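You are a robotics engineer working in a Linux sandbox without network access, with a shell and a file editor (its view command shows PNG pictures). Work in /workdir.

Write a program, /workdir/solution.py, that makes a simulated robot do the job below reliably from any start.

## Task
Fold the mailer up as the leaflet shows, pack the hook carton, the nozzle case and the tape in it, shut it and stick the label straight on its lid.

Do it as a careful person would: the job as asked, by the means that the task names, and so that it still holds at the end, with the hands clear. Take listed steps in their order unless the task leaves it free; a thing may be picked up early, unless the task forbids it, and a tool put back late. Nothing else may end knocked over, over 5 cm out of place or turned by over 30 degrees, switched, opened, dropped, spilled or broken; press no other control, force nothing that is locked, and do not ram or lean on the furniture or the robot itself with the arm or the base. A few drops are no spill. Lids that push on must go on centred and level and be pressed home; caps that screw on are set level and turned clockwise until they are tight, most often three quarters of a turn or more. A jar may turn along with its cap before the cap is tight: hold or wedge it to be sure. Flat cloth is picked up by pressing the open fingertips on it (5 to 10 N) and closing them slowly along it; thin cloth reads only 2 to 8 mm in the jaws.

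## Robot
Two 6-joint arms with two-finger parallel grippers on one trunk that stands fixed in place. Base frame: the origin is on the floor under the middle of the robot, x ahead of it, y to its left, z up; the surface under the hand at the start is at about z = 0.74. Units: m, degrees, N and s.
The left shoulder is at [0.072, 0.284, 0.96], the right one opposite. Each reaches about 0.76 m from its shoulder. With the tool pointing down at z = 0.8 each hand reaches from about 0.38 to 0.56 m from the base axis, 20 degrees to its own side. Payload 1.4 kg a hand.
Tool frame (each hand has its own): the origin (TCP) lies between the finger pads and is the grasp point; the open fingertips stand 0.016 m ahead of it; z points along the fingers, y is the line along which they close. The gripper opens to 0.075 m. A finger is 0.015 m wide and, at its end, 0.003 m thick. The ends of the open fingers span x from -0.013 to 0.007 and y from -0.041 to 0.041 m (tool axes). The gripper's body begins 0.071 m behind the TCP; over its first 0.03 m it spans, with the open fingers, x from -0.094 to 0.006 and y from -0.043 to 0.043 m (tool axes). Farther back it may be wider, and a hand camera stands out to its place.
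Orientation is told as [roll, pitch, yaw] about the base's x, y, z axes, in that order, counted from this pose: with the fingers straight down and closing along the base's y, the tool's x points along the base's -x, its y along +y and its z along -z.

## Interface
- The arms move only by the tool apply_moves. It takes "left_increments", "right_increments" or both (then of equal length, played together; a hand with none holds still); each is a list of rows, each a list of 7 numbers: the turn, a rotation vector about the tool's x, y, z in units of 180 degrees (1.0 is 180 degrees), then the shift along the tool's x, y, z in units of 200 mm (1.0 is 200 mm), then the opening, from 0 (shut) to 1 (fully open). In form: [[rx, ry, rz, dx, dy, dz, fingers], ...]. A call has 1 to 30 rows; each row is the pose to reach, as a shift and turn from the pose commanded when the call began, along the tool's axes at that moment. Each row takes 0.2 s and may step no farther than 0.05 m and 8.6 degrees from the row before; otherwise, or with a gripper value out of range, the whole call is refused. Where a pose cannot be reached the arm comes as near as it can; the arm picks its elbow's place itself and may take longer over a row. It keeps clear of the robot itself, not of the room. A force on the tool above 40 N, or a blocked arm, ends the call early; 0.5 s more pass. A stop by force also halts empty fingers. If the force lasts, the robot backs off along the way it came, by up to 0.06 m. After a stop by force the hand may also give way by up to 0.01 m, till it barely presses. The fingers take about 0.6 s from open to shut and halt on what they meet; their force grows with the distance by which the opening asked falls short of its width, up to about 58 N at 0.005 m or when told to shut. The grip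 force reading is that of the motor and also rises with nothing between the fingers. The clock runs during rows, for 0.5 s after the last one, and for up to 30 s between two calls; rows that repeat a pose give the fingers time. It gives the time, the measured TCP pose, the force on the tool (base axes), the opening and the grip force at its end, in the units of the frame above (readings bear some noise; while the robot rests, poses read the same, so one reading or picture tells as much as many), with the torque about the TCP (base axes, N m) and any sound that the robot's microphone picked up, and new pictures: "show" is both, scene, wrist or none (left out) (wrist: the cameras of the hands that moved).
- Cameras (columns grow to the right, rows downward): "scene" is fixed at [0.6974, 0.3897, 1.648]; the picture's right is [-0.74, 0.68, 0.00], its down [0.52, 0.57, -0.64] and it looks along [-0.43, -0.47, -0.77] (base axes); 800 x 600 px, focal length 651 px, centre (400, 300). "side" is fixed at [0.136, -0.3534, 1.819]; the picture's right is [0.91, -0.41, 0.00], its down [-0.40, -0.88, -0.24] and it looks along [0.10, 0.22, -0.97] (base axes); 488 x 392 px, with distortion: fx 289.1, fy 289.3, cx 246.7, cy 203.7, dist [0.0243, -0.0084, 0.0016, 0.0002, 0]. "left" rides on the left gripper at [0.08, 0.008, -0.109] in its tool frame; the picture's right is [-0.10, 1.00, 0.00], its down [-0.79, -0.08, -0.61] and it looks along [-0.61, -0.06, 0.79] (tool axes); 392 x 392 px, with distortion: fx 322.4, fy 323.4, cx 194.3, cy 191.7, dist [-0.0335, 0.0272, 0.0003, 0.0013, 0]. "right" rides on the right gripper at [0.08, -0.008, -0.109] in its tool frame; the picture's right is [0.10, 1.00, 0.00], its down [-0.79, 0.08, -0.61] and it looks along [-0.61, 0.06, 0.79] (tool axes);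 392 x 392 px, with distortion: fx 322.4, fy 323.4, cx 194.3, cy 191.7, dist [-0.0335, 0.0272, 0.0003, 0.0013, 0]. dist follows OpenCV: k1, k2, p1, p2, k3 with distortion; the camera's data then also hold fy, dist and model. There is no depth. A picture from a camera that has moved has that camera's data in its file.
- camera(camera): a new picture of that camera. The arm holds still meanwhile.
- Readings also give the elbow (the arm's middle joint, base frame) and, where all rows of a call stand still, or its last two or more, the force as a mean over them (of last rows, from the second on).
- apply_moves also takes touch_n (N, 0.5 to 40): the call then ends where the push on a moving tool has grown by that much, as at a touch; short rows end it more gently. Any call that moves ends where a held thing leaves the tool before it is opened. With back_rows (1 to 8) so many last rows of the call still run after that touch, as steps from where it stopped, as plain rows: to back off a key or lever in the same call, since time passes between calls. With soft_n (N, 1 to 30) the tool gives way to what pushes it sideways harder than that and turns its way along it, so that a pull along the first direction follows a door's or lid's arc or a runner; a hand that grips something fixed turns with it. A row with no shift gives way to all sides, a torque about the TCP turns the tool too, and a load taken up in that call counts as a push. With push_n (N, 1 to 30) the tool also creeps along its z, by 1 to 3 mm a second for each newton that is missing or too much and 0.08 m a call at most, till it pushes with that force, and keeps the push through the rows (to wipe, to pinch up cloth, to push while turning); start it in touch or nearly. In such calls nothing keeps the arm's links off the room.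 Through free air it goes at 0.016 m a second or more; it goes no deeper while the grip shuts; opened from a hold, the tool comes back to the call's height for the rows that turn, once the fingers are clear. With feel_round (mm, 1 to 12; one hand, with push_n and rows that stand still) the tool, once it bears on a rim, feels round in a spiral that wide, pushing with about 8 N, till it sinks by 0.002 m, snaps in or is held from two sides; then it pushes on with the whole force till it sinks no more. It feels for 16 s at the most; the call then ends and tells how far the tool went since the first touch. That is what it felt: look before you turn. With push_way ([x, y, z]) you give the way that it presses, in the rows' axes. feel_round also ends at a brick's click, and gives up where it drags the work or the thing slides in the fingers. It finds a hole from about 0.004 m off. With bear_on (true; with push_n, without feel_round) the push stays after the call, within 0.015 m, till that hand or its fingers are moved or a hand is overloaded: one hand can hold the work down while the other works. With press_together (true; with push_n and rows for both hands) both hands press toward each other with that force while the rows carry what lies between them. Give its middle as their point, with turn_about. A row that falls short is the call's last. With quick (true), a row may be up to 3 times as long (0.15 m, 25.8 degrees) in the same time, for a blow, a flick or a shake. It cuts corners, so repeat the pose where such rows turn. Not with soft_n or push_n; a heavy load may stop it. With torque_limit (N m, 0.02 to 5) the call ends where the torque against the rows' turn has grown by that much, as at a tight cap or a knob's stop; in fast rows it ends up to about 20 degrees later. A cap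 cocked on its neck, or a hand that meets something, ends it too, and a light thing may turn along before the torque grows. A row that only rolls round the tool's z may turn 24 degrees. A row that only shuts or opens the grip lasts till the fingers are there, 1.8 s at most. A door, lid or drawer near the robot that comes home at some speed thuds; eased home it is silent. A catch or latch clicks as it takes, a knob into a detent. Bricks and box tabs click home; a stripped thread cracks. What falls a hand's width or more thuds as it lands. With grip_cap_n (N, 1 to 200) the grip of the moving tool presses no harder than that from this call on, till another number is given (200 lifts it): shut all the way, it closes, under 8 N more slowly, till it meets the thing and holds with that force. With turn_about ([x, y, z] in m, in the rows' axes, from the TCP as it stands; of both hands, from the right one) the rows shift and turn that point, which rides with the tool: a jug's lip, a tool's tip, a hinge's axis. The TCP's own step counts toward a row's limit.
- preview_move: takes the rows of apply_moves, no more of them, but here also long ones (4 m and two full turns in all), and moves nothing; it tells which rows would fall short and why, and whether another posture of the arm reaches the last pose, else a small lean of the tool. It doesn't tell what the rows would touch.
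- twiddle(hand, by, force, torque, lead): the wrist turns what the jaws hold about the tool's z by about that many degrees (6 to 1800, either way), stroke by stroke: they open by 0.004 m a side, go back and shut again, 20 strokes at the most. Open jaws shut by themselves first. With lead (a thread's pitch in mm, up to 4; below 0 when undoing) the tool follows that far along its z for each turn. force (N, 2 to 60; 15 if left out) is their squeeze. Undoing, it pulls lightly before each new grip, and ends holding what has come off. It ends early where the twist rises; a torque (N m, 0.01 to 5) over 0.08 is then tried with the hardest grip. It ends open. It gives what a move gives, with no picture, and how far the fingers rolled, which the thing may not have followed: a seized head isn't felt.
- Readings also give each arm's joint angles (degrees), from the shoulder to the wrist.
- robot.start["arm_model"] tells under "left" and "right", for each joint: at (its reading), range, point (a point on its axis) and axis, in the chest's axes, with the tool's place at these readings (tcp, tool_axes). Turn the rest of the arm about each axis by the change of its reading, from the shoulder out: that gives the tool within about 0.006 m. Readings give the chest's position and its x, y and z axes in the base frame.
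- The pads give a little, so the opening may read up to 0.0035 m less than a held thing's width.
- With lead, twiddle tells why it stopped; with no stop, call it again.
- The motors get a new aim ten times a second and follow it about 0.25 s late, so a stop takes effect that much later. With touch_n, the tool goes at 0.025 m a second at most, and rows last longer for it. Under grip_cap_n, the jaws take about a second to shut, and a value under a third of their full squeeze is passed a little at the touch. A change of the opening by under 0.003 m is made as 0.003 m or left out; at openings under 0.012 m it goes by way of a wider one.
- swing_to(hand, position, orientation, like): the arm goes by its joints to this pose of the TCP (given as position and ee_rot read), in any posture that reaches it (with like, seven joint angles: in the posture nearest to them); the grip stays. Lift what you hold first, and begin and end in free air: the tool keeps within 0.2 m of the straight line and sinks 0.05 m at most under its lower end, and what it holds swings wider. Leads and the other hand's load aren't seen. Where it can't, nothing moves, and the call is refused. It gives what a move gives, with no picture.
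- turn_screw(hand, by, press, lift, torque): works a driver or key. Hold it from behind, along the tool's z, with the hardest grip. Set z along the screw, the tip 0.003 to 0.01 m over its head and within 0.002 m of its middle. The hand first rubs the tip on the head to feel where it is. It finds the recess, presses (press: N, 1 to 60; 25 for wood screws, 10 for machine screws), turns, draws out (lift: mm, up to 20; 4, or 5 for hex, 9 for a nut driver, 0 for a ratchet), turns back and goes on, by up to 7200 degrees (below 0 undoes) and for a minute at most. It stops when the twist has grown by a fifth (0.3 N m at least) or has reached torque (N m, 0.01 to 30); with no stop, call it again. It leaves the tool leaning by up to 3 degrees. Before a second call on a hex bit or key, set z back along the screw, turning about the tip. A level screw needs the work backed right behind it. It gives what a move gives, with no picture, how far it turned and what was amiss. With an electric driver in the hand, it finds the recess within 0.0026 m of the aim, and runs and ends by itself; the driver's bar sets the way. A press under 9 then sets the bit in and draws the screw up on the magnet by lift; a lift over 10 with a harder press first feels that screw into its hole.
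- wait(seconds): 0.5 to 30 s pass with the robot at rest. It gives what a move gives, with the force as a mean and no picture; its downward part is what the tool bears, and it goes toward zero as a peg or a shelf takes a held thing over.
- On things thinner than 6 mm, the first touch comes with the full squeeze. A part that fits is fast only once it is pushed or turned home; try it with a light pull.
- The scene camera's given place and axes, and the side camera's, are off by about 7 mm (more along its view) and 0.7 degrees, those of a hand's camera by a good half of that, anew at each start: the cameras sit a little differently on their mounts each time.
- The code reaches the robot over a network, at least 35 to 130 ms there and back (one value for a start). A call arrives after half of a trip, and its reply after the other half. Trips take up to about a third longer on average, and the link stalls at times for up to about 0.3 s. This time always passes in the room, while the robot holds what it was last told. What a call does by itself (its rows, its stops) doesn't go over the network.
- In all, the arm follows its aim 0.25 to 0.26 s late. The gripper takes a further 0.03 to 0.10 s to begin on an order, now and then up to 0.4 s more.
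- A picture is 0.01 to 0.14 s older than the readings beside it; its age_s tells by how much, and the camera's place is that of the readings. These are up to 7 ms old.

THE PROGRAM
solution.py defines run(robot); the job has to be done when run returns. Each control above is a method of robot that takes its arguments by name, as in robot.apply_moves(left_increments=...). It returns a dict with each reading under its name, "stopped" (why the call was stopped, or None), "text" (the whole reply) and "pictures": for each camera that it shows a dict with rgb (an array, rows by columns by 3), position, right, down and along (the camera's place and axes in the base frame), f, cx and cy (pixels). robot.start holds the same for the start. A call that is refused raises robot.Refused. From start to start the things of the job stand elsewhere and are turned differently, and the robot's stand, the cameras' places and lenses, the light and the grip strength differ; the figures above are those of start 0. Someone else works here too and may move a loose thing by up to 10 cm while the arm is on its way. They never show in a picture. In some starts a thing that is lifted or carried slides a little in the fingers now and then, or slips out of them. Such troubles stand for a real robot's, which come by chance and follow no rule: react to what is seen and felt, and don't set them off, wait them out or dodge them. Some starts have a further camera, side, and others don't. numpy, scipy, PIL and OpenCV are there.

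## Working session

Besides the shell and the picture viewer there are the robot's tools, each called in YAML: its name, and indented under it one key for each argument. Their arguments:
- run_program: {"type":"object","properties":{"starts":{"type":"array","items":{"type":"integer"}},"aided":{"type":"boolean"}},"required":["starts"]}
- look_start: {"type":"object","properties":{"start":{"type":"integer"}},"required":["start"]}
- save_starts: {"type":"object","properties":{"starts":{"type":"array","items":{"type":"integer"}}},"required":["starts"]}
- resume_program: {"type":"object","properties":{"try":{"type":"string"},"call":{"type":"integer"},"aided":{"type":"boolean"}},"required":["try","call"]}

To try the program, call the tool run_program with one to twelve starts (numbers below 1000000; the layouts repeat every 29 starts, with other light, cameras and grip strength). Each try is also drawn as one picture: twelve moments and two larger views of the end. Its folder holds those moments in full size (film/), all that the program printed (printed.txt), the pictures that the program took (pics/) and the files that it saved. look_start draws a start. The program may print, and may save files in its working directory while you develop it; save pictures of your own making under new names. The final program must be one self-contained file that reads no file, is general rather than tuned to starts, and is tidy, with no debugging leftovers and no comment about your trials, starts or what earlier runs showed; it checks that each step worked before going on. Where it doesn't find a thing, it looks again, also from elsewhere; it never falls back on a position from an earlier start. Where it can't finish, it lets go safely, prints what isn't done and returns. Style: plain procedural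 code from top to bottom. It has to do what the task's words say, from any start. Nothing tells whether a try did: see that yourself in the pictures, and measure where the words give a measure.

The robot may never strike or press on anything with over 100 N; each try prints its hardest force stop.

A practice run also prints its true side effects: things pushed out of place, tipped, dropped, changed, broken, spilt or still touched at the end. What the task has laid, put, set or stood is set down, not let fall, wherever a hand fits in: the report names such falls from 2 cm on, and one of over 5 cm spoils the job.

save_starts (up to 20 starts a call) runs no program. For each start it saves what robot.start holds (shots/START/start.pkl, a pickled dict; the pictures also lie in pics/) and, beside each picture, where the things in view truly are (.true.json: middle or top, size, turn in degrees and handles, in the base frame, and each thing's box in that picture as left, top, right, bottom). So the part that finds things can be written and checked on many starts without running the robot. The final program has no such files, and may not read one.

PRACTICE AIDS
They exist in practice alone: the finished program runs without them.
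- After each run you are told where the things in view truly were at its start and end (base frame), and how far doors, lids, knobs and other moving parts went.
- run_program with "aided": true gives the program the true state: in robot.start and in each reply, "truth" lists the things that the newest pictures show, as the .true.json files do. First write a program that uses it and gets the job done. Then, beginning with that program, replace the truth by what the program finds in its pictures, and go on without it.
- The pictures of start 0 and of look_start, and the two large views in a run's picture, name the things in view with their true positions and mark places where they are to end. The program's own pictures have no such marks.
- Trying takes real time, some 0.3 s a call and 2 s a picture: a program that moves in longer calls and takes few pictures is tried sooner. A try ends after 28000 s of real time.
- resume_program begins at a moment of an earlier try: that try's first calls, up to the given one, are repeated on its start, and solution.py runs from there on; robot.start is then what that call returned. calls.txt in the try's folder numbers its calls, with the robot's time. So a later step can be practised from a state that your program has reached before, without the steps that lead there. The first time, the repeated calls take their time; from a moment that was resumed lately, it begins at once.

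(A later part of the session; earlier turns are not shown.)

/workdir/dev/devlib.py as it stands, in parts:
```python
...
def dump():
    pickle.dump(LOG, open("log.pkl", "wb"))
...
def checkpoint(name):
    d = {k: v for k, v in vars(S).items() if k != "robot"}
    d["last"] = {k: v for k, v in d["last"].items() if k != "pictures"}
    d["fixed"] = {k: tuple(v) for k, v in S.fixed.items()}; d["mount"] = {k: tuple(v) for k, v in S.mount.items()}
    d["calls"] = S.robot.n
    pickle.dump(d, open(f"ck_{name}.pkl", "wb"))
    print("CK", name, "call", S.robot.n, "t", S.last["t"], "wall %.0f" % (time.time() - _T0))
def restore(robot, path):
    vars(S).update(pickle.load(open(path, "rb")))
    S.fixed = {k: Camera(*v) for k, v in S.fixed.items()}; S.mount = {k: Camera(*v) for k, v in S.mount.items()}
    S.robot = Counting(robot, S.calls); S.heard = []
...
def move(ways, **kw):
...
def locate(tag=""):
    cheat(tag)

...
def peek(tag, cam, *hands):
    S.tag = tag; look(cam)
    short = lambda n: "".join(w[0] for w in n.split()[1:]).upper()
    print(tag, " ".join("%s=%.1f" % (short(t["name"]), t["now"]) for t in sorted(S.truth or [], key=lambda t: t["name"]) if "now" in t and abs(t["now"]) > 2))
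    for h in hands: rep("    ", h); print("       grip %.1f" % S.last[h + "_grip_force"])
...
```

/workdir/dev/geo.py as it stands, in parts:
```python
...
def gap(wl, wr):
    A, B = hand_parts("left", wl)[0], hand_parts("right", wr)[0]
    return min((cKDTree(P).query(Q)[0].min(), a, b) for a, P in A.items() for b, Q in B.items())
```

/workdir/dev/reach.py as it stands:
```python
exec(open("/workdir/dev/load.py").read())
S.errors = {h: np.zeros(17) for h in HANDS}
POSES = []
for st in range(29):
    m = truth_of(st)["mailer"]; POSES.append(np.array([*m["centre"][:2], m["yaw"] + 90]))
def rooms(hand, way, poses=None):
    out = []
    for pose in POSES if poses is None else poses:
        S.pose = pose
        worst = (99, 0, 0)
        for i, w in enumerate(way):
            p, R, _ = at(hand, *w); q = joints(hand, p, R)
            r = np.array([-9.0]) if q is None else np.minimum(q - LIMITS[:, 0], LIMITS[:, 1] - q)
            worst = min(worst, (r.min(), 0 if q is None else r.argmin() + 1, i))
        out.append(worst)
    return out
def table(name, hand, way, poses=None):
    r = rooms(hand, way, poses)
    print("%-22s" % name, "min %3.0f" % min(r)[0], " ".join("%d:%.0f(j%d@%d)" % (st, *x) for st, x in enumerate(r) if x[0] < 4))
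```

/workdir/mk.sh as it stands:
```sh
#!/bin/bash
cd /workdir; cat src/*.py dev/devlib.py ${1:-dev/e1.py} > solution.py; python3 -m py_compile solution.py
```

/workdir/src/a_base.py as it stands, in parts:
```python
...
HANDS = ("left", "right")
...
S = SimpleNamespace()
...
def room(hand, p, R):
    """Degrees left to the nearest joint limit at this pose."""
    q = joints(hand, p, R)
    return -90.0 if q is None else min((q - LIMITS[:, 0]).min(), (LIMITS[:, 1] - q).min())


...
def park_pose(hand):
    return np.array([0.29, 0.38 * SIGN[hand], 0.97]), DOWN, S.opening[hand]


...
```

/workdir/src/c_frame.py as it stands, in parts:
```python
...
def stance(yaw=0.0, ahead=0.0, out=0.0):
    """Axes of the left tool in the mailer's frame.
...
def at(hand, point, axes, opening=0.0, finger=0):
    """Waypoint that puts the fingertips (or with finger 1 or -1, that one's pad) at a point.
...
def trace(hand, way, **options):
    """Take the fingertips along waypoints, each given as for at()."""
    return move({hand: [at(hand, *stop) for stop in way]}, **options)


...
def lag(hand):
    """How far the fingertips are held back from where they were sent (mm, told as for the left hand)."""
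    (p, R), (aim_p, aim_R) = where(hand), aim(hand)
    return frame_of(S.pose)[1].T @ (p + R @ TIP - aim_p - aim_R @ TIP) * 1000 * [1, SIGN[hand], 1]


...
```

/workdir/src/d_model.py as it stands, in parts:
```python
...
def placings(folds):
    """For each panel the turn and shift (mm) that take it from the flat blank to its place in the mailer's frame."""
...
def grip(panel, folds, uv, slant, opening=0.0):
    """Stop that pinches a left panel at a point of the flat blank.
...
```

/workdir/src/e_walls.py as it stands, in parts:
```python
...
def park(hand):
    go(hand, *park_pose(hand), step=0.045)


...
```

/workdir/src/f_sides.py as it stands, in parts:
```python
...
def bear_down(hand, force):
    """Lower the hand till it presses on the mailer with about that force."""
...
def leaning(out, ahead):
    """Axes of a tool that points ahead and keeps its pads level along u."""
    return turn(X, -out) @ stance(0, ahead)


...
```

resume_program:
  try: "078_start28"
  call: 304
  aided: true

```text
start 28: the program ran to its end; ended at 417 s after 19 calls; force stops 0; side effects: none; picture: runs/081_start28/film.png
truly, at the start (base frame, m): mailer middle [0.33, 0.002, 0.741], turned -86.0 degrees; hook carton middle [0.574, -0.285, 0.752], turned -83.0 degrees; mailer inside top [0.334, 0.002, 0.743], turned -86.0 degrees; nozzle case middle [0.494, -0.289, 0.752], turned -93.0 degrees; tape middle [0.414, -0.293, 0.752], turned 93.0 degrees; label middle [0.349, 0.374, 0.815], turned -88.0 degrees; mailer left outer wall middle [0.321, 0.127, 0.741], turned to -0.0 degrees (shut 90.0, open 0.0); mailer left wall top middle [0.319, 0.163, 0.741], turned to 0.0 degrees (shut 90.0, open 0.0); mailer left back ear middle [0.407, 0.121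, 0.741], turned to 0.0 degrees (shut 90.0, open 0.0); mailer left front ear middle [0.237, 0.109, 0.741], turned to -0.0 degrees (shut 90.0, open 0.0); mailer left inner wall middle [0.316, 0.198, 0.741], turned to 0.0 degrees (shut 90.0, open 0.0); mailer back wall middle [0.416, 0.007, 0.741], turned to -0.0 degrees (shut 90.0, open 0.0); mailer front wall middle [0.244, -0.004, 0.741], turned to 0.0 degrees (shut 90.0, open 0.0); mailer left lid wing middle [0.494, 0.119, 0.741], turned to 0.0 degrees (shut 90.0, open 0.0); mailer lid middle [0.501, 0.013, 0.741], turned to -0.0 degrees (shut 90.0, open 0.0); mailer right outer wall middle [0.338, -0.124, 0.741], turned to -0.0 degrees (shut 90.0, open 0.0)
truly, at the end (base frame, m): mailer middle [0.462, -0.01, 0.741], turned -93.0 degrees; hook carton middle [0.467, 0.042, 0.751], turned -8.0 degrees; mailer inside top [0.466, -0.01, 0.743], turned -93.0 degrees; nozzle case middle [0.462, -0.003, 0.751], turned -8.0 degrees; tape middle [0.46, -0.059, 0.751], turned 88.0 degrees; label middle [0.349, 0.374, 0.815], turned -88.0 degrees; mailer right lid wing middle [0.478, -0.108, 0.852], turned to 50.1 degrees (shut 90.0, open 0.0); mailer left lid wing middle [0.488, 0.086, 0.852], turned to 49.8 degrees (shut 90.0, open 0.0); mailer left wall top middle [0.467, 0.08, 0.807], turned to 80.5 degrees (shut 90.0, open 0.0); mailer right wall top middle [0.458, -0.1, 0.807], turned to 81.1 degrees (shut 90.0, open 0.0); mailer left outer wall middle [0.467, 0.083, 0.774], turned to 89.6 degrees (shut 90.0, open 0.0); mailer right outer wall middle [0.458, -0.104, 0.774], turned to 89.6 degrees (shut 90.0, open 0.0); mailer left inner wall middle [0.466, 0.076, 0.776], turned to 98.8 degrees (shut 90.0, open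 0.0); mailer right inner wall middle [0.458, -0.096, 0.776], turned to 98.2 degrees (shut 90.0, open 0.0); order tray middle [0.494, -0.289, 0.746], turned -87.0 degrees; mailer tuck flap middle [0.478, -0.011, 0.935], turned to -1.0 degrees (shut 90.0, open 0.0)
truly, parts that move: mailer left outer wall turns from 90 (shut) to 0 (open) degrees: -0 at the start, -0 to 89.7 on the way, 89.6 at the end; mailer left wall top turns from 90 (shut) to 0 (open) degrees: 0 at the start, 0 to 80.5 on the way, 80.5 at the end; mailer left back ear turns from 90 (shut) to 0 (open) degrees: 0 at the start, 0 to 0 on the way, 0 at the end; mailer left front ear turns from 90 (shut) to 0 (open) degrees: -0 at the start, -0 to -0 on the way, -0 at the end; mailer left inner wall turns from 90 (shut) to 0 (open) degrees: 0 at the start, 0 to 98.8 on the way, 98.8 at the end; mailer back wall turns from 90 (shut) to 0 (open) degrees: -0 at the start, -0 to 91.2 on the way, 91.2 at the end; mailer front wall turns from 90 (shut) to 0 (open) degrees: 0 at the start, 0 to 89.4 on the way, 89.4 at the end; mailer left lid wing turns from 90 (shut) to 0 (open) degrees: 0 at the start, -4.1 to 90 on the way, 49.8 at the end
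 t396 moved [-2.1 -0.8] -2 tilt 0 LFE=90? LO=90 LT=80 LI=99? RFE=90? RO=90 RT=81 RI=98 back=89 RBE=90? RW=-16 front=89? LBE=90?
pinched BW=89.5 FW=89.3 LOW=89.6 LWT=80.5 RIW=98.2 ROW=89.6 RWT=81.1
     l tip [ 54.1 119.9 138.5] lag [-2.9  1.9  1.1] rot [-0.   0.3 -0. ] F [-6.2  2.2 -0.3] op 2.1 
       grip 56.8
     r tip [  52.9 -119.8  129.4] lag [-3.9 -0.8 -0.1] rot [-0.1  0.6  0.2] F [7.6 1.2 1.8] op 2.1 
       grip 57.2
folded BW=89.5 FW=89.3 LLW=89.2 LOW=89.6 LWT=80.5 RIW=98.2 RLW=91.5 ROW=89.6 RWT=81.1 TF=-4.8
     l tip [ 21.7  81.6 140.5] lag [ 0.2 -0.2  2.2] rot [ 0.  -0.  -0.3] F [1.7 0.4 0.3] op 2.1 
       grip 57.0
     r tip [ 18.1 -82.6 130.3] lag [-2.2 -0.7 -0. ] rot [-0.2  0.2  0.3] F [-2.  -1.8 -1.6] op 2.1 
       grip 56.6
24 BW=91.2 FW=89.4 LLW=89.5 LOW=89.7 LWT=80.5 L=21.6 RIW=98.2 RLW=91.2 ROW=89.6 RWT=81.1 TF=-4.5
     l tip [ -4.2  81.3 120. ] lag [ 0.8 -0.5  2.8] rot [-0.  -0.  -0.1] F [-0.4  2.3  6. ] op 2.1 
       grip 57.1
     r tip [ -3.8 -85.  110. ] lag [-1.  -3.1  0.6] rot [-0.5  0.3 -0. ] F [ 1.8  0.6 -0.2] op 2.1 
       grip 57.0
41 BW=91.2 FW=89.4 LLW=90.0 LOW=89.6 LWT=80.5 L=38.0 RIW=98.2 RLW=88.9 ROW=89.6 RWT=81.1 TF=-3.4
     l tip [-15.8  82.2 101.4] lag [ 1.8 -0.3  4.2] rot [-0.3 -0.5  0.3] F [0.2 0.9 4.1] op 2.1 
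       grip 56.9
     r tip [-14.  -85.3  89.3] lag [-0.7 -2.8 -1.2] rot [-0.8  0.6 -0.1] F [-0.2 -0.4  1.5] op 2.1 
       grip 57.1
open FW=89.4 LIW=98.8 LLW=84.0 LOW=89.6 LWT=80.5 L=21.9 RIW=98.2 RLW=83.5 ROW=89.6 RWT=81.1
     l tip [-16.8  83.1 100.1] lag [0.8 0.6 1.8] rot [-0.1 -0.2  0.1] F [1.  1.2 0.2] op 14.1 
       grip 0.0
     r tip [-14.4 -85.2  90.9] lag [-1.1 -2.7 -0.5] rot [-0.6  0.4 -0.4] F [ 1.8  0.9 -1.6] op 14.1 
       grip 0.1
wings t417 moved [ 4.3 -2. ] -3 tilt 0 LFE=90? LO=90 LT=80 LI=99? RFE=90? RO=90 RT=81 RI=98 back=91 lid=15 RBE=90? RW=50 front=89? LBE=90? LW=50
CK j call 323 t 417.2 wall 51
```

```bash
cd /workdir && cat > src/h_lid.py <<'E'
# ---------------------------------------------------------------- the lid

# Where and at what slant each hand takes its wing: unlike, so that the wrists pass each other.
WING_GRIPS = {"left": ((190, 118), 62), "right": ((182, 119), 52)}


def on_lid(lid, flap, u, v):
    """Point on the outer face of the lid or its flap, from its place on the flat blank."""
    R, p = placings({"back": 90, "lid": lid, "flap": flap})["lid" if u < 223 else "flap"]
    return R @ [u, v, 0] + p


def tuck_wings():
    """Pinch both wings, fold them square and tip the lid till they are inside the side walls.

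    The right hand then presses the lid on down, which creases it so that it keeps the wings in.
    """
    def stop(hand, lid, bend, opening=0, off=(0, 0, 0)):
        point, axes, _ = grip("left wing", {"back": S.folds["back"], "lid": lid, "left wing": bend}, *WING_GRIPS[hand])
        return point + off, axes, opening

    def both(*states, **options):
        move({hand: [at(hand, *stop(hand, *state)) for state in states] for hand in HANDS}, **options)

    both((0, -5, 45, (0, 45, 15)))
    both((0, -5, 45), step=0.02)
    both((0, -5), rest=3, grip_cap_n=200)
    S.pose = np.array([0.44, np.clip(S.pose[1], -0.03, 0.03), 0])
    both((0, 0), step=0.015)
    both(*[(0, bend) for bend in np.linspace(0, 91, 8)])
    both(*[(lid, 91, 0, -Z) for lid in (8, 16, 24, 32, 41)], swing=4)
    peek("41", "scene", *HANDS)
    trace("right", [stop("right", 41, 90, 12)], rest=2)
    trace("right", [stop("right", 41, 90, 12, (-42, 0, 5)), stop("right", 30, 90, 12, (-45, 60, 25))])
    trace("left", [stop("left", 46, 90, 0, -Z)], swing=4)
    peek("46", "scene", *HANDS)
    axes = stance(-90, 0, 30)
    trace("right", [((-10, 150, 180), axes), ((15, 45, 165), axes), (on_lid(30, 0, 200, 40), axes)])
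    trace("right", [(on_lid(46, 0, 200, 40), axes)], step=0.01)
    peek("touch", "scene", *HANDS)
    trace("left", [stop("left", 46, 90, 12)], rest=2)
    trace("left", [stop("left", 46, 90, 12, (-45, 0, 0)), stop("left", 40, 90, 12, (-60, 70, 10))])
    peek("free", "scene", *HANDS)
    trace("right", [(on_lid(lid, 0, 200, 40), axes) for lid in (55, 65, 75, 83, 89)], step=0.015)
    trace("left", [((-110, 120, 150), stance(-90, 30, 10))])


def tuck_flap():
    """Bend the flap down over the front wall, draw it up till it slips over that wall and take it down inside.

    The right hand stands behind the mailer meanwhile, so that it cannot slide away.
    """
    axes, prop = stance(-90, 40, 0), stance(-90, 0, 30)
    trace("left", [((-95, -10, 110), axes)])
    trace("left", [(on_lid(88, 0, 263, -10), axes)], step=0.01)
    trace("right", [((-10, 40, 110), prop), ((70, 20, 100), prop), ((70, 20, 48), prop)])
    trace("right", [((60, 20, 48), prop)], step=0.005)
    peek("propped", "scene", *HANDS)
    for lid, flap in ((87.5, 32), (85, 55), (82, 70), (77, 82), (70, 92), (60, 106), (52, 125), (58, 122), (64, 120)):
        trace("left", [(on_lid(lid, flap, 263, -10), axes)], step=0.006)
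        peek("%d %d" % (lid, flap), "left", *HANDS)
    trace("left", [((-70, -10, 95), axes), ((-70, -10, 140), axes)], step=0.015)
    peek("out", "left", *HANDS)
    trace("right", [((70, 20, 48), prop), ((70, 60, 150), prop)])
    park("right")
    locate("tucked")
    axes = stance(0, 10, 0)
    trace("left", [((-25, 0, 150), axes)])
    trace("left", [(on_lid(lid, 0, 208, 0), axes) for lid in (50, 60, 70, 80, 90)], step=0.012)
    peek("shut", "left", "left")
    bear_down("left", 12)
    peek("pressed", "left", "left")
    trace("left", [((-35, 0, 130), axes)])
    park("left")
E
cat > dev/e2.py <<'E'
def run(robot):
    restore(robot, "/workdir/runs/078_start28/ck_i.pkl")
    locate()
    tuck_wings(); locate("wings"); checkpoint("j")
    tuck_flap(); locate("shut"); checkpoint("k")
    dump()
E
./mk.sh dev/e2.py
```

```text
(no output)
```

resume_program:
  try: "078_start28"
  call: 304
  aided: true

```text
start 28: the program ran to its end; ended at 461 s after 60 calls; force stops 0; side effects: none; picture: runs/082_start28/film.png
truly, at the start (base frame, m): mailer middle [0.33, 0.002, 0.741], turned -86.0 degrees; hook carton middle [0.574, -0.285, 0.752], turned -83.0 degrees; mailer inside top [0.334, 0.002, 0.743], turned -86.0 degrees; nozzle case middle [0.494, -0.289, 0.752], turned -93.0 degrees; tape middle [0.414, -0.293, 0.752], turned 93.0 degrees; label middle [0.349, 0.374, 0.815], turned -88.0 degrees; mailer left outer wall middle [0.321, 0.127, 0.741], turned to -0.0 degrees (shut 90.0, open 0.0); mailer left wall top middle [0.319, 0.163, 0.741], turned to 0.0 degrees (shut 90.0, open 0.0); mailer left back ear middle [0.407, 0.121, 0.741], turned to 0.0 degrees (shut 90.0, open 0.0); mailer left front ear middle [0.237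, 0.109, 0.741], turned to -0.0 degrees (shut 90.0, open 0.0); mailer left inner wall middle [0.316, 0.198, 0.741], turned to 0.0 degrees (shut 90.0, open 0.0); mailer back wall middle [0.416, 0.007, 0.741], turned to -0.0 degrees (shut 90.0, open 0.0); mailer front wall middle [0.244, -0.004, 0.741], turned to 0.0 degrees (shut 90.0, open 0.0); mailer left lid wing middle [0.494, 0.119, 0.741], turned to 0.0 degrees (shut 90.0, open 0.0); mailer lid middle [0.501, 0.013, 0.741], turned to -0.0 degrees (shut 90.0, open 0.0); mailer right outer wall middle [0.338, -0.124, 0.741], turned to -0.0 degrees (shut 90.0, open 0.0)
truly, at the end (base frame, m): mailer middle [0.428, -0.015, 0.741], turned -108.0 degrees; label middle [0.349, 0.374, 0.815], turned -88.0 degrees; label feeder middle [0.386, 0.375, 0.777], turned -88.0 degrees; order tray middle [0.494, -0.289, 0.746], turned -87.0 degrees; mailer right wall top middle [0.401, -0.101, 0.807], turned to 81.1 degrees (shut 90.0, open 0.0); mailer right lid wing middle [0.399, -0.092, 0.802], turned to 88.6 degrees (shut 90.0, open 0.0); mailer right outer wall middle [0.4, -0.104, 0.774], turned to 89.6 degrees (shut 90.0, open 0.0); mailer right inner wall middle [0.402, -0.097, 0.776], turned to 98.2 degrees (shut 90.0, open 0.0); mailer left wall top middle [0.455, 0.071, 0.807], turned to 80.5 degrees (shut 90.0, open 0.0); mailer left lid wing middle [0.449, 0.065, 0.802], turned to 88.6 degrees (shut 90.0, open 0.0); mailer left outer wall middle [0.456, 0.074, 0.774], turned to 89.7 degrees (shut 90.0, open 0.0); mailer tuck flap middle [0.357, 0.008, 0.843], turned to 19.7 degrees (shut 90.0, open 0.0); mailer left inner wall middle [0.454, 0.067, 0.776], turned to 98.8 degrees (shut 90.0, open 0.0); mailer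 lid middle [0.432, -0.016, 0.825], turned to 68.5 degrees (shut 90.0, open 0.0); mailer front wall middle [0.377, 0.001, 0.774], turned to 90.7 degrees (shut 90.0, open 0.0); mailer back wall middle [0.479, -0.031, 0.774], turned to 91.2 degrees (shut 90.0, open 0.0)
truly, parts that move: mailer left outer wall turns from 90 (shut) to 0 (open) degrees: -0 at the start, -0 to 89.7 on the way, 89.7 at the end; mailer left wall top turns from 90 (shut) to 0 (open) degrees: 0 at the start, 0 to 80.5 on the way, 80.5 at the end; mailer left back ear turns from 90 (shut) to 0 (open) degrees: 0 at the start, 0 to 0 on the way, 0 at the end; mailer left front ear turns from 90 (shut) to 0 (open) degrees: -0 at the start, -0 to -0 on the way, -0 at the end; mailer left inner wall turns from 90 (shut) to 0 (open) degrees: 0 at the start, 0 to 98.8 on the way, 98.8 at the end; mailer back wall turns from 90 (shut) to 0 (open) degrees: -0 at the start, -0 to 91.2 on the way, 91.2 at the end; mailer front wall turns from 90 (shut) to 0 (open) degrees: 0 at the start, 0 to 91.2 on the way, 90.7 at the end; mailer left lid wing turns from 90 (shut) to 0 (open) degrees: 0 at the start, -4.1 to 90.3 on the way, 88.6 at the end
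.2  1.7] rot [ 0.2 -2.6 -0. ] F [ 3.3 -0.1 -1.3] op 0.0 
       grip 43.8
60 106 BW=91.2 FW=91.0 LLW=88.9 LOW=89.7 LWT=80.5 L=84.3 RIW=98.2 RLW=88.9 ROW=89.6 RWT=81.1 TF=23.1
     l tip [-49.3  -9.4  78.3] lag [-1.7  0.6 -1.5] rot [0.1 0.5 0. ] F [-1.7  2.5 -0.8] op 0.0 
       grip 43.2
     r tip [ 68.3 -19.5  49.5] lag [8.3 0.5 1.5] rot [ 0.1 -2.2  0. ] F [2.4 1.5 0.8] op 0.0 
       grip 44.1
52 125 BW=91.2 FW=90.9 LLW=88.8 LOW=89.7 LWT=80.5 L=77.8 RIW=98.2 RLW=88.8 ROW=89.6 RWT=81.1 TF=22.3
     l tip [-33.3 -10.   91.1] lag [-1.3 -0.   0.6] rot [-0.   0.   0.1] F [-1.9  1.7  1.2] op 0.0 
       grip 44.0
     r tip [ 65.8 -19.9  49. ] lag [5.8 0.1 1. ] rot [ 0.1 -1.6  0.1] F [ 2.2  0.5 -0.2] op 0.0 
       grip 44.1
58 122 BW=91.2 FW=90.9 LLW=88.9 LOW=89.7 LWT=80.5 L=80.6 RIW=98.2 RLW=88.9 ROW=89.6 RWT=81.1 TF=22.3
     l tip [-33.8 -11.1  85.9] lag [ 2.3 -1.1  4.5] rot [-0.4 -0.9  0.2] F [-1.8  3.5  3.7] op 0.0 
       grip 43.7
     r tip [ 65.1 -20.   49.4] lag [ 5.1 -0.   1.4] rot [ 0.1 -1.4  0.1] F [2.5 0.8 0.5] op 0.0 
       grip 43.8
64 120 BW=91.2 FW=90.8 LLW=89.0 LOW=89.7 LWT=80.5 L=85.5 RIW=98.2 RLW=89.0 ROW=89.6 RWT=81.1 TF=22.3
     l tip [-34.5 -11.1  77.5] lag [ 4.1 -1.1  5.7] rot [-0.3 -1.1  0.1] F [ 0.7 -0.9  4.2] op 0.0 
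       grip 43.6
     r tip [ 65.  -20.   49.3] lag [ 5.  -0.   1.3] rot [ 0.1 -1.4  0.1] F [ 2.8  1.  -0.5] op 0.0 
       grip 43.8
out BW=91.2 FW=90.8 LLW=88.6 LOW=89.7 LWT=80.5 L=68.7 RIW=98.2 RLW=88.6 ROW=89.6 RWT=81.1 TF=22.2
     l tip [-69.9  -9.8 138.8] lag [ 0.1  0.2 -1.2] rot [ 0.2  0.1 -0.1] F [ 0.3  0.6 -1. ] op 0.0 
       grip 43.8
     r tip [ 62.8 -20.9  48.9] lag [ 2.8 -0.9  0.9] rot [-0.1 -0.9  0.2] F [ 1.6  1.9 -0.8] op 0.0 
       grip 43.9
tucked t451 moved [3.9 0.9] -5 tilt 0 LFE=90? LO=90 LT=80 LI=99? RFE=90? RO=90 RT=81 RI=98? back=91 lid=69 flap=22 RBE=90? RW=89 front=91 LBE=90? LW=89
shut BW=91.2 FW=90.7 LIW=98.8 LLW=89.0 LOW=89.7 LWT=80.5 L=87.5 RIW=98.2 RLW=89.0 ROW=89.6 RWT=81.1 TF=19.9
     l tip [-34.4   1.1  72.6] lag [1.1 1.1 5.1] rot [-0.  -0.5 -0.2] F [1.7 0.7 8.7] op 0.0 
       grip 43.7
pressed BW=91.2 FW=90.7 LIW=98.8 LLW=89.0 LOW=89.7 LWT=80.5 L=87.5 RIW=98.2 RLW=89.0 ROW=89.6 RWT=81.1 TF=19.8
     l tip [-34.4   1.1  72.6] lag [1.1 1.1 5.1] rot [-0.  -0.5 -0.2] F [1.7 0.7 8.7] op 0.0 
       grip 43.7
shut t461 moved [0. 0.] 0 tilt 0 LFE=90? LO=90 LT=80 LI=99 RFE=90? RO=90 RT=81 RI=98 back=91 lid=68 flap=20 RBE=90? RW=89 front=91 LBE=90? LW=89
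CK k call 364 t 461.0 wall 137
```

```bash
cd /workdir && cat $(ls -d runs/* | tail -1)/printed.txt | cut -c1-190
```

```text
 t396 moved [-2.1 -0.8] -2 tilt 0 LFE=90? LO=90 LT=80 LI=99? RFE=90? RO=90 RT=81 RI=98 back=89 RBE=90? RW=-16 front=89? LBE=90?
41 BW=91.2 FW=89.4 LLW=90.3 LOW=89.7 LWT=80.5 L=38.8 RIW=98.2 RLW=90.9 ROW=89.6 RWT=81.1 TF=-5.0
     l tip [-16.1  80.7  99.6] lag [ 1.5 -1.2  2.4] rot [-0.2 -0.1 -0. ] F [0.4 0.2 2.2] op 2.1 
       grip 56.7
     r tip [-14.8 -85.8  89.6] lag [-1.5 -3.9 -0.9] rot [-0.6  0.5 -0.7] F [ 1.7 -0.8  1.1] op 2.1 
       grip 57.2
46 BW=91.2 FW=89.4 LLW=89.0 LOW=89.6 LWT=80.5 L=44.1 RIW=98.2 RLW=88.1 ROW=89.6 RWT=81.1 TF=-4.4
     l tip [-18.7  82.   92.8] lag [ 1.5 -0.5  2. ] rot [ 0.2 -0.1 -0.3] F [ 1.5 -1.6  1.4] op 2.1 
       grip 57.2
     r tip [ -51.8 -142.   130.9] lag [0.4 0.5 1.8] rot [-0.3 -0.2 -0. ] F [ 0.5  0.7 -2. ] op 12.0 
       grip 0.1
touch BW=91.2 FW=89.4 LLW=89.6 LOW=89.6 LWT=80.5 L=44.1 RIW=98.2 RLW=88.1 ROW=89.6 RWT=81.1 TF=-4.6
     l tip [-18.9  82.2  92.7] lag [ 1.3 -0.3  1.9] rot [ 0.2 -0.1 -0.3] F [0.1 1.  1.4] op 2.1 
       grip 57.0
     r tip [  4.5 -37.9 126.4] lag [8.  2.1 2.7] rot [ 0.7 -2.   0.2] F [4.6 1.7 2.3] op 0.0 
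       grip 43.6
free BW=91.2 FW=89.4 LLW=88.1 LOW=89.6 LWT=80.5 L=43.8 RIW=98.2 RLW=88.1 ROW=89.6 RWT=81.1
     l tip [-76.6 151.3 110.8] lag [ 0.5 -1.2  1.3] rot [ 0.1 -0.2  0.4] F [ 1.3 -3.3 -3.2] op 12.0 
       grip 0.1
     r tip [  4.3 -37.8 126.1] lag [7.8 2.2 2.4] rot [ 0.6 -2.   0.2] F [ 3.4 -0.4  1.6] op 0.0 
       grip 43.5
wings t428 moved [-23.7  -7. ] -13 tilt 0 LFE=90? LO=90 LT=80 LI=99? RFE=90? RO=90 RT=81 RI=98 back=91 lid=83 RBE=90? RW=89 front=89 LBE=90? LW=89
CK j call 327 t 427.8 wall 77
propped BW=91.2 FW=89.4 LLW=89.0 LOW=89.6 LWT=80.5 L=87.2 RIW=98.2 RLW=89.0 ROW=89.6 RWT=81.1 TF=2.9
     l tip [-90.   -9.4  74.2] lag [0.4 0.6 1.7] rot [ 0.  -0.3  0. ] F [-0.6 -0.1  2.3] op 0.0 
       grip 43.9
     r tip [ 58.9 -20.9  48.1] lag [-1.1 -0.9  0.1] rot [-0.1  0.1  0.1] F [ 3.5  3.  -1.4] op 0.0 
       grip 43.7
87 32 BW=91.1 FW=90.6 LLW=89.0 LOW=89.7 LWT=80.5 L=87.1 RIW=98.2 RLW=89.0 ROW=89.6 RWT=81.1 TF=30.4
     l tip [-84.4  -9.3  56.5] lag [1.6 0.7 4.3] rot [ 0.5 -1.   0.2] F [-3.4  2.4  7.6] op 0.0 
       grip 43.6
     r tip [ 60.5 -20.4  48.3] lag [ 0.5 -0.4  0.3] rot [ 0.  -0.2  0.2] F [ 2.7  2.1 -1.2] op 0.0 
       grip 43.1
85 55 BW=91.2 FW=91.2 LLW=89.0 LOW=89.7 LWT=80.5 L=86.7 RIW=98.2 RLW=89.0 ROW=89.7 RWT=81.1 TF=43.6
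     l tip [-76.6  -8.4  50.6] lag [0.4 1.6 5.2] rot [ 0.8 -1.   0.3] F [-6.4  2.2  6.7] op 0.0 
       grip 44.1
     r tip [ 62.7 -20.   48.7] lag [ 2.7 -0.   0.7] rot [ 0.  -0.8  0.1] F [ 3.   1.9 -0.6] op 0.0 
       grip 44.1
82 70 BW=91.2 FW=91.2 LLW=89.0 LOW=89.7 LWT=80.5 L=86.6 RIW=98.2 RLW=89.0 ROW=89.6 RWT=81.1 TF=46.0
     l tip [-71.   -7.9  49.9] lag [-1.4  2.1  3.9] rot [ 0.8 -0.3  0.3] F [-7.2  1.8  5.9] op 0.0 
       grip 43.4
     r tip [ 66.6 -19.5  48.9] lag [6.6 0.5 0.9] rot [ 0.2 -1.8 -0.1] F [ 3.2  0.8 -1.2] op 0.0 
       grip 43.5
77 82 BW=91.2 FW=91.2 LLW=89.0 LOW=89.7 LWT=80.5 L=86.6 RIW=98.2 RLW=89.0 ROW=89.6 RWT=81.1 TF=45.5
     l tip [-67.6  -7.   51.8] lag [-4.   3.  -0.9] rot [0.8 0.7 0.1] F [-4.4  0.3  0.8] op 0.0 
       grip 43.8
     r tip [ 69.  -19.2  49.5] lag [9.  0.8 1.5] rot [ 0.2 -2.3 -0.1] F [ 3.6  0.3 -1.1] op 0.0 
       grip 43.5
70 92 BW=91.2 FW=91.1 LLW=89.0 LOW=89.7 LWT=80.5 L=87.0 RIW=98.2 RLW=89.0 ROW=89.6 RWT=81.1 TF=35.4
     l tip [-64.   -6.5  59.7] lag [-6.1  3.5 -4.4] rot [ 0.8  1.4 -0. ] F [-2.4  0.7  0.1] op 0.0 
       grip 43.4
     r tip [ 70.3 -18.8  49.7] lag [10.3  1.2  1.7] rot [ 0.2 -2.6 -0. ] F [ 3.3 -0.1 -1.3] op 0.0 
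       grip 43.8
60 106 BW=91.2 FW=91.0 LLW=88.9 LOW=89.7 LWT=80.5 L=84.3 RIW=98.2 RLW=88.9 ROW=89.6 RWT=81.1 TF=23.1
     l tip [-49.3  -9.4  78.3] lag [-1.7  0.6 -1.5] rot [0.1 0.5 0. ] F [-1.7  2.5 -0.8] op 0.0 
       grip 43.2
     r tip [ 68.3 -19.5  49.5] lag [8.3 0.5 1.5] rot [ 0.1 -2.2  0. ] F [2.4 1.5 0.8] op 0.0 
       grip 44.1
52 125 BW=91.2 FW=90.9 LLW=88.8 LOW=89.7 LWT=80.5 L=77.8 RIW=98.2 RLW=88.8 ROW=89.6 RWT=81.1 TF=22.3
     l tip [-33.3 -10.   91.1] lag [-1.3 -0.   0.6] rot [-0.   0.   0.1] F [-1.9  1.7  1.2] op 0.0 
       grip 44.0
     r tip [ 65.8 -19.9  49. ] lag [5.8 0.1 1. ] rot [ 0.1 -1.6  0.1] F [ 2.2  0.5 -0.2] op 0.0 
       grip 44.1
58 122 BW=91.2 FW=90.9 LLW=88.9 LOW=89.7 LWT=80.5 L=80.6 RIW=98.2 RLW=88.9 ROW=89.6 RWT=81.1 TF=22.3
     l tip [-33.8 -11.1  85.9] lag [ 2.3 -1.1  4.5] rot [-0.4 -0.9  0.2] F [-1.8  3.5  3.7] op 0.0 
       grip 43.7
     r tip [ 65.1 -20.   49.4] lag [ 5.1 -0.   1.4] rot [ 0.1 -1.4  0.1] F [2.5 0.8 0.5] op 0.0 
       grip 43.8
64 120 BW=91.2 FW=90.8 LLW=89.0 LOW=89.7 LWT=80.5 L=85.5 RIW=98.2 RLW=89.0 ROW=89.6 RWT=81.1 TF=22.3
     l tip [-34.5 -11.1  77.5] lag [ 4.1 -1.1  5.7] rot [-0.3 -1.1  0.1] F [ 0.7 -0.9  4.2] op 0.0 
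       grip 43.6
     r tip [ 65.  -20.   49.3] lag [ 5.  -0.   1.3] rot [ 0.1 -1.4  0.1] F [ 2.8  1.  -0.5] op 0.0 
       grip 43.8
out BW=91.2 FW=90.8 LLW=88.6 LOW=89.7 LWT=80.5 L=68.7 RIW=98.2 RLW=88.6 ROW=89.6 RWT=81.1 TF=22.2
     l tip [-69.9  -9.8 138.8] lag [ 0.1  0.2 -1.2] rot [ 0.2  0.1 -0.1] F [ 0.3  0.6 -1. ] op 0.0 
       grip 43.8
     r tip [ 62.8 -20.9  48.9] lag [ 2.8 -0.9  0.9] rot [-0.1 -0.9  0.2] F [ 1.6  1.9 -0.8] op 0.0 
       grip 43.9
tucked t451 moved [3.9 0.9] -5 tilt 0 LFE=90? LO=90 LT=80 LI=99? RFE=90? RO=90 RT=81 RI=98? back=91 lid=69 flap=22 RBE=90? RW=89 front=91 LBE=90? LW=89
shut BW=91.2 FW=90.7 LIW=98.8 LLW=89.0 LOW=89.7 LWT=80.5 L=87.5 RIW=98.2 RLW=89.0 ROW=89.6 RWT=81.1 TF=19.9
     l tip [-34.4   1.1  72.6] lag [1.1 1.1 5.1] rot [-0.  -0.5 -0.2] F [1.7 0.7 8.7] op 0.0 
       grip 43.7
pressed BW=91.2 FW=90.7 LIW=98.8 LLW=89.0 LOW=89.7 LWT=80.5 L=87.5 RIW=98.2 RLW=89.0 ROW=89.6 RWT=81.1 TF=19.8
     l tip [-34.4   1.1  72.6] lag [1.1 1.1 5.1] rot [-0.  -0.5 -0.2] F [1.7 0.7 8.7] op 0.0 
       grip 43.7
shut t461 moved [0. 0.] 0 tilt 0 LFE=90? LO=90 LT=80 LI=99 RFE=90? RO=90 RT=81 RI=98 back=91 lid=68 flap=20 RBE=90? RW=89 front=91 LBE=90? LW=89
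CK k call 364 t 461.0 wall 137
```

```bash
cd /workdir && python3 - <<'E'
s = open("src/h_lid.py").read()
s = s[:s.index('    trace("left", [stop("left", 46, 90, 0, -Z)], swing=4)')] + '''    trace("left", [stop("left", 46, 90, 0, -Z)], swing=4)
    S.pose[:2] += lag("left")[:2] / 1000
    axes = stance(-90, 0, 30)
    trace("right", [((-10, 150, 180), axes), ((15, 45, 165), axes), (on_lid(30, 0, 200, 40), axes)])
    trace("right", [(on_lid(40, 0, 200, 40), axes)], step=0.01)
    peek("touch", "scene", *HANDS)
    trace("left", [stop("left", 46, 90, 12)], rest=2)
    trace("left", [stop("left", 46, 90, 12, (-45, 0, 0)), stop("left", 40, 90, 12, (-50, 50, 10))])
    trace("left", [((15, 115, 100), RIM_STANCE), ((15, 89, 80), RIM_STANCE)])
    trace("left", [((15, 89, 66), RIM_STANCE)], step=0.005)
    bear_down("left", 20)
    peek("rim", "left", *HANDS)
    trace("right", [(on_lid(lid, 0, 200, 40), axes) for lid in (52, 60)], step=0.015)
    peek("60", "right", *HANDS)
    trace("right", [((5, 40, 160), axes), ((-20, 10, 215), stance(0, 5, 15))])


RIM_STANCE = stance(-30, 10, 28)


def tuck_flap():
    """Fold the flap down with the shut fingertips and lead it in behind the front wall, then press the lid home.

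    Their friction keeps the lid up meanwhile.
    """
    def stop(lid, flap):
        return on_lid(lid, flap, 267, -35), leaning(12, np.clip(lid + flap - 100, 5, 48))

    trace("right", [stop(28, 0)])
    for lid, flap in ((50, 0), (48, 25), (47, 50), (47, 75), (47, 100), (48, 125), (56, 122), (63, 120)):
        trace("right", [stop(lid, flap)], step=0.008)
        peek("%d %d" % (lid, flap), "right", "right")
    point, axes = stop(63, 120)
    trace("right", [(point + [-25, 0, 20], axes), (point + [-25, 0, 70], axes)], step=0.015)
    peek("out", "right", *HANDS)
    axes = leaning(15, 5)
    trace("right", [((-20, 0, 160), axes)])
    trace("right", [(on_lid(lid, 0, 208, 0), axes) for lid in (50, 60, 70, 80, 90)], step=0.012)
    peek("shut", "right", "right")
    bear_down("right", 12)
    peek("pressed", "right", "right")
    trace("right", [((-35, 0, 130), axes)])
    trace("left", [((15, 110, 130), RIM_STANCE)])
    move({hand: [park_pose(hand)] for hand in HANDS})
'''
open("src/h_lid.py", "w").write(s)
E
cat > dev/t6.py <<'E'
exec(open("/workdir/dev/geo.py").read())
for pose in ((0.44, 0, 0), (0.44, -0.03, 0), (0.44, 0.03, 0)):
    S.pose = np.array(pose, float)
    wl = ((15, 89, 60), RIM_STANCE, 0)
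    way = [(on_lid(lid, flap, 267, -35), leaning(12, np.clip(lid + flap - 100, 5, 48)), 0) for lid, flap in ((28, 0), (50, 0), (47, 50), (47, 75), (47, 100), (48, 125), (63, 120))] + [(on_lid(l, 0, 208, 0), leaning(15, 5), 0) for l in (50, 90)] + [(on_lid(46, 0, 200, 40), stance(-90, 0, 30), 0), ((-20, 10, 215), stance(0, 5, 15), 0)]
    print([round(gap(wl, w)[0]) for w in way], [round(room("right", *at("right", *w)[:2])) for w in way], room("left", *at("left", *wl)[:2]))
E
python3 dev/t6.py; ./mk.sh dev/e2.py
```

```text
[51, 55, 39, 57, 67, 61, 63, 53, 41, 80, 95] [1, 24, 32, 55, 58, 59, 58, 32, 46, 42, 13] 60.00882016383902
[51, 51, 39, 57, 67, 61, 63, 53, 41, 80, 95] [10, 27, 34, 58, 53, 54, 51, 34, 48, 42, 15] 60.18382886080221
[51, 58, 39, 57, 67, 61, 63, 53, 41, 80, 95] [-90, 20, 28, 52, 57, 57, 56, 29, 44, 42, 9] 59.299745881855834
```

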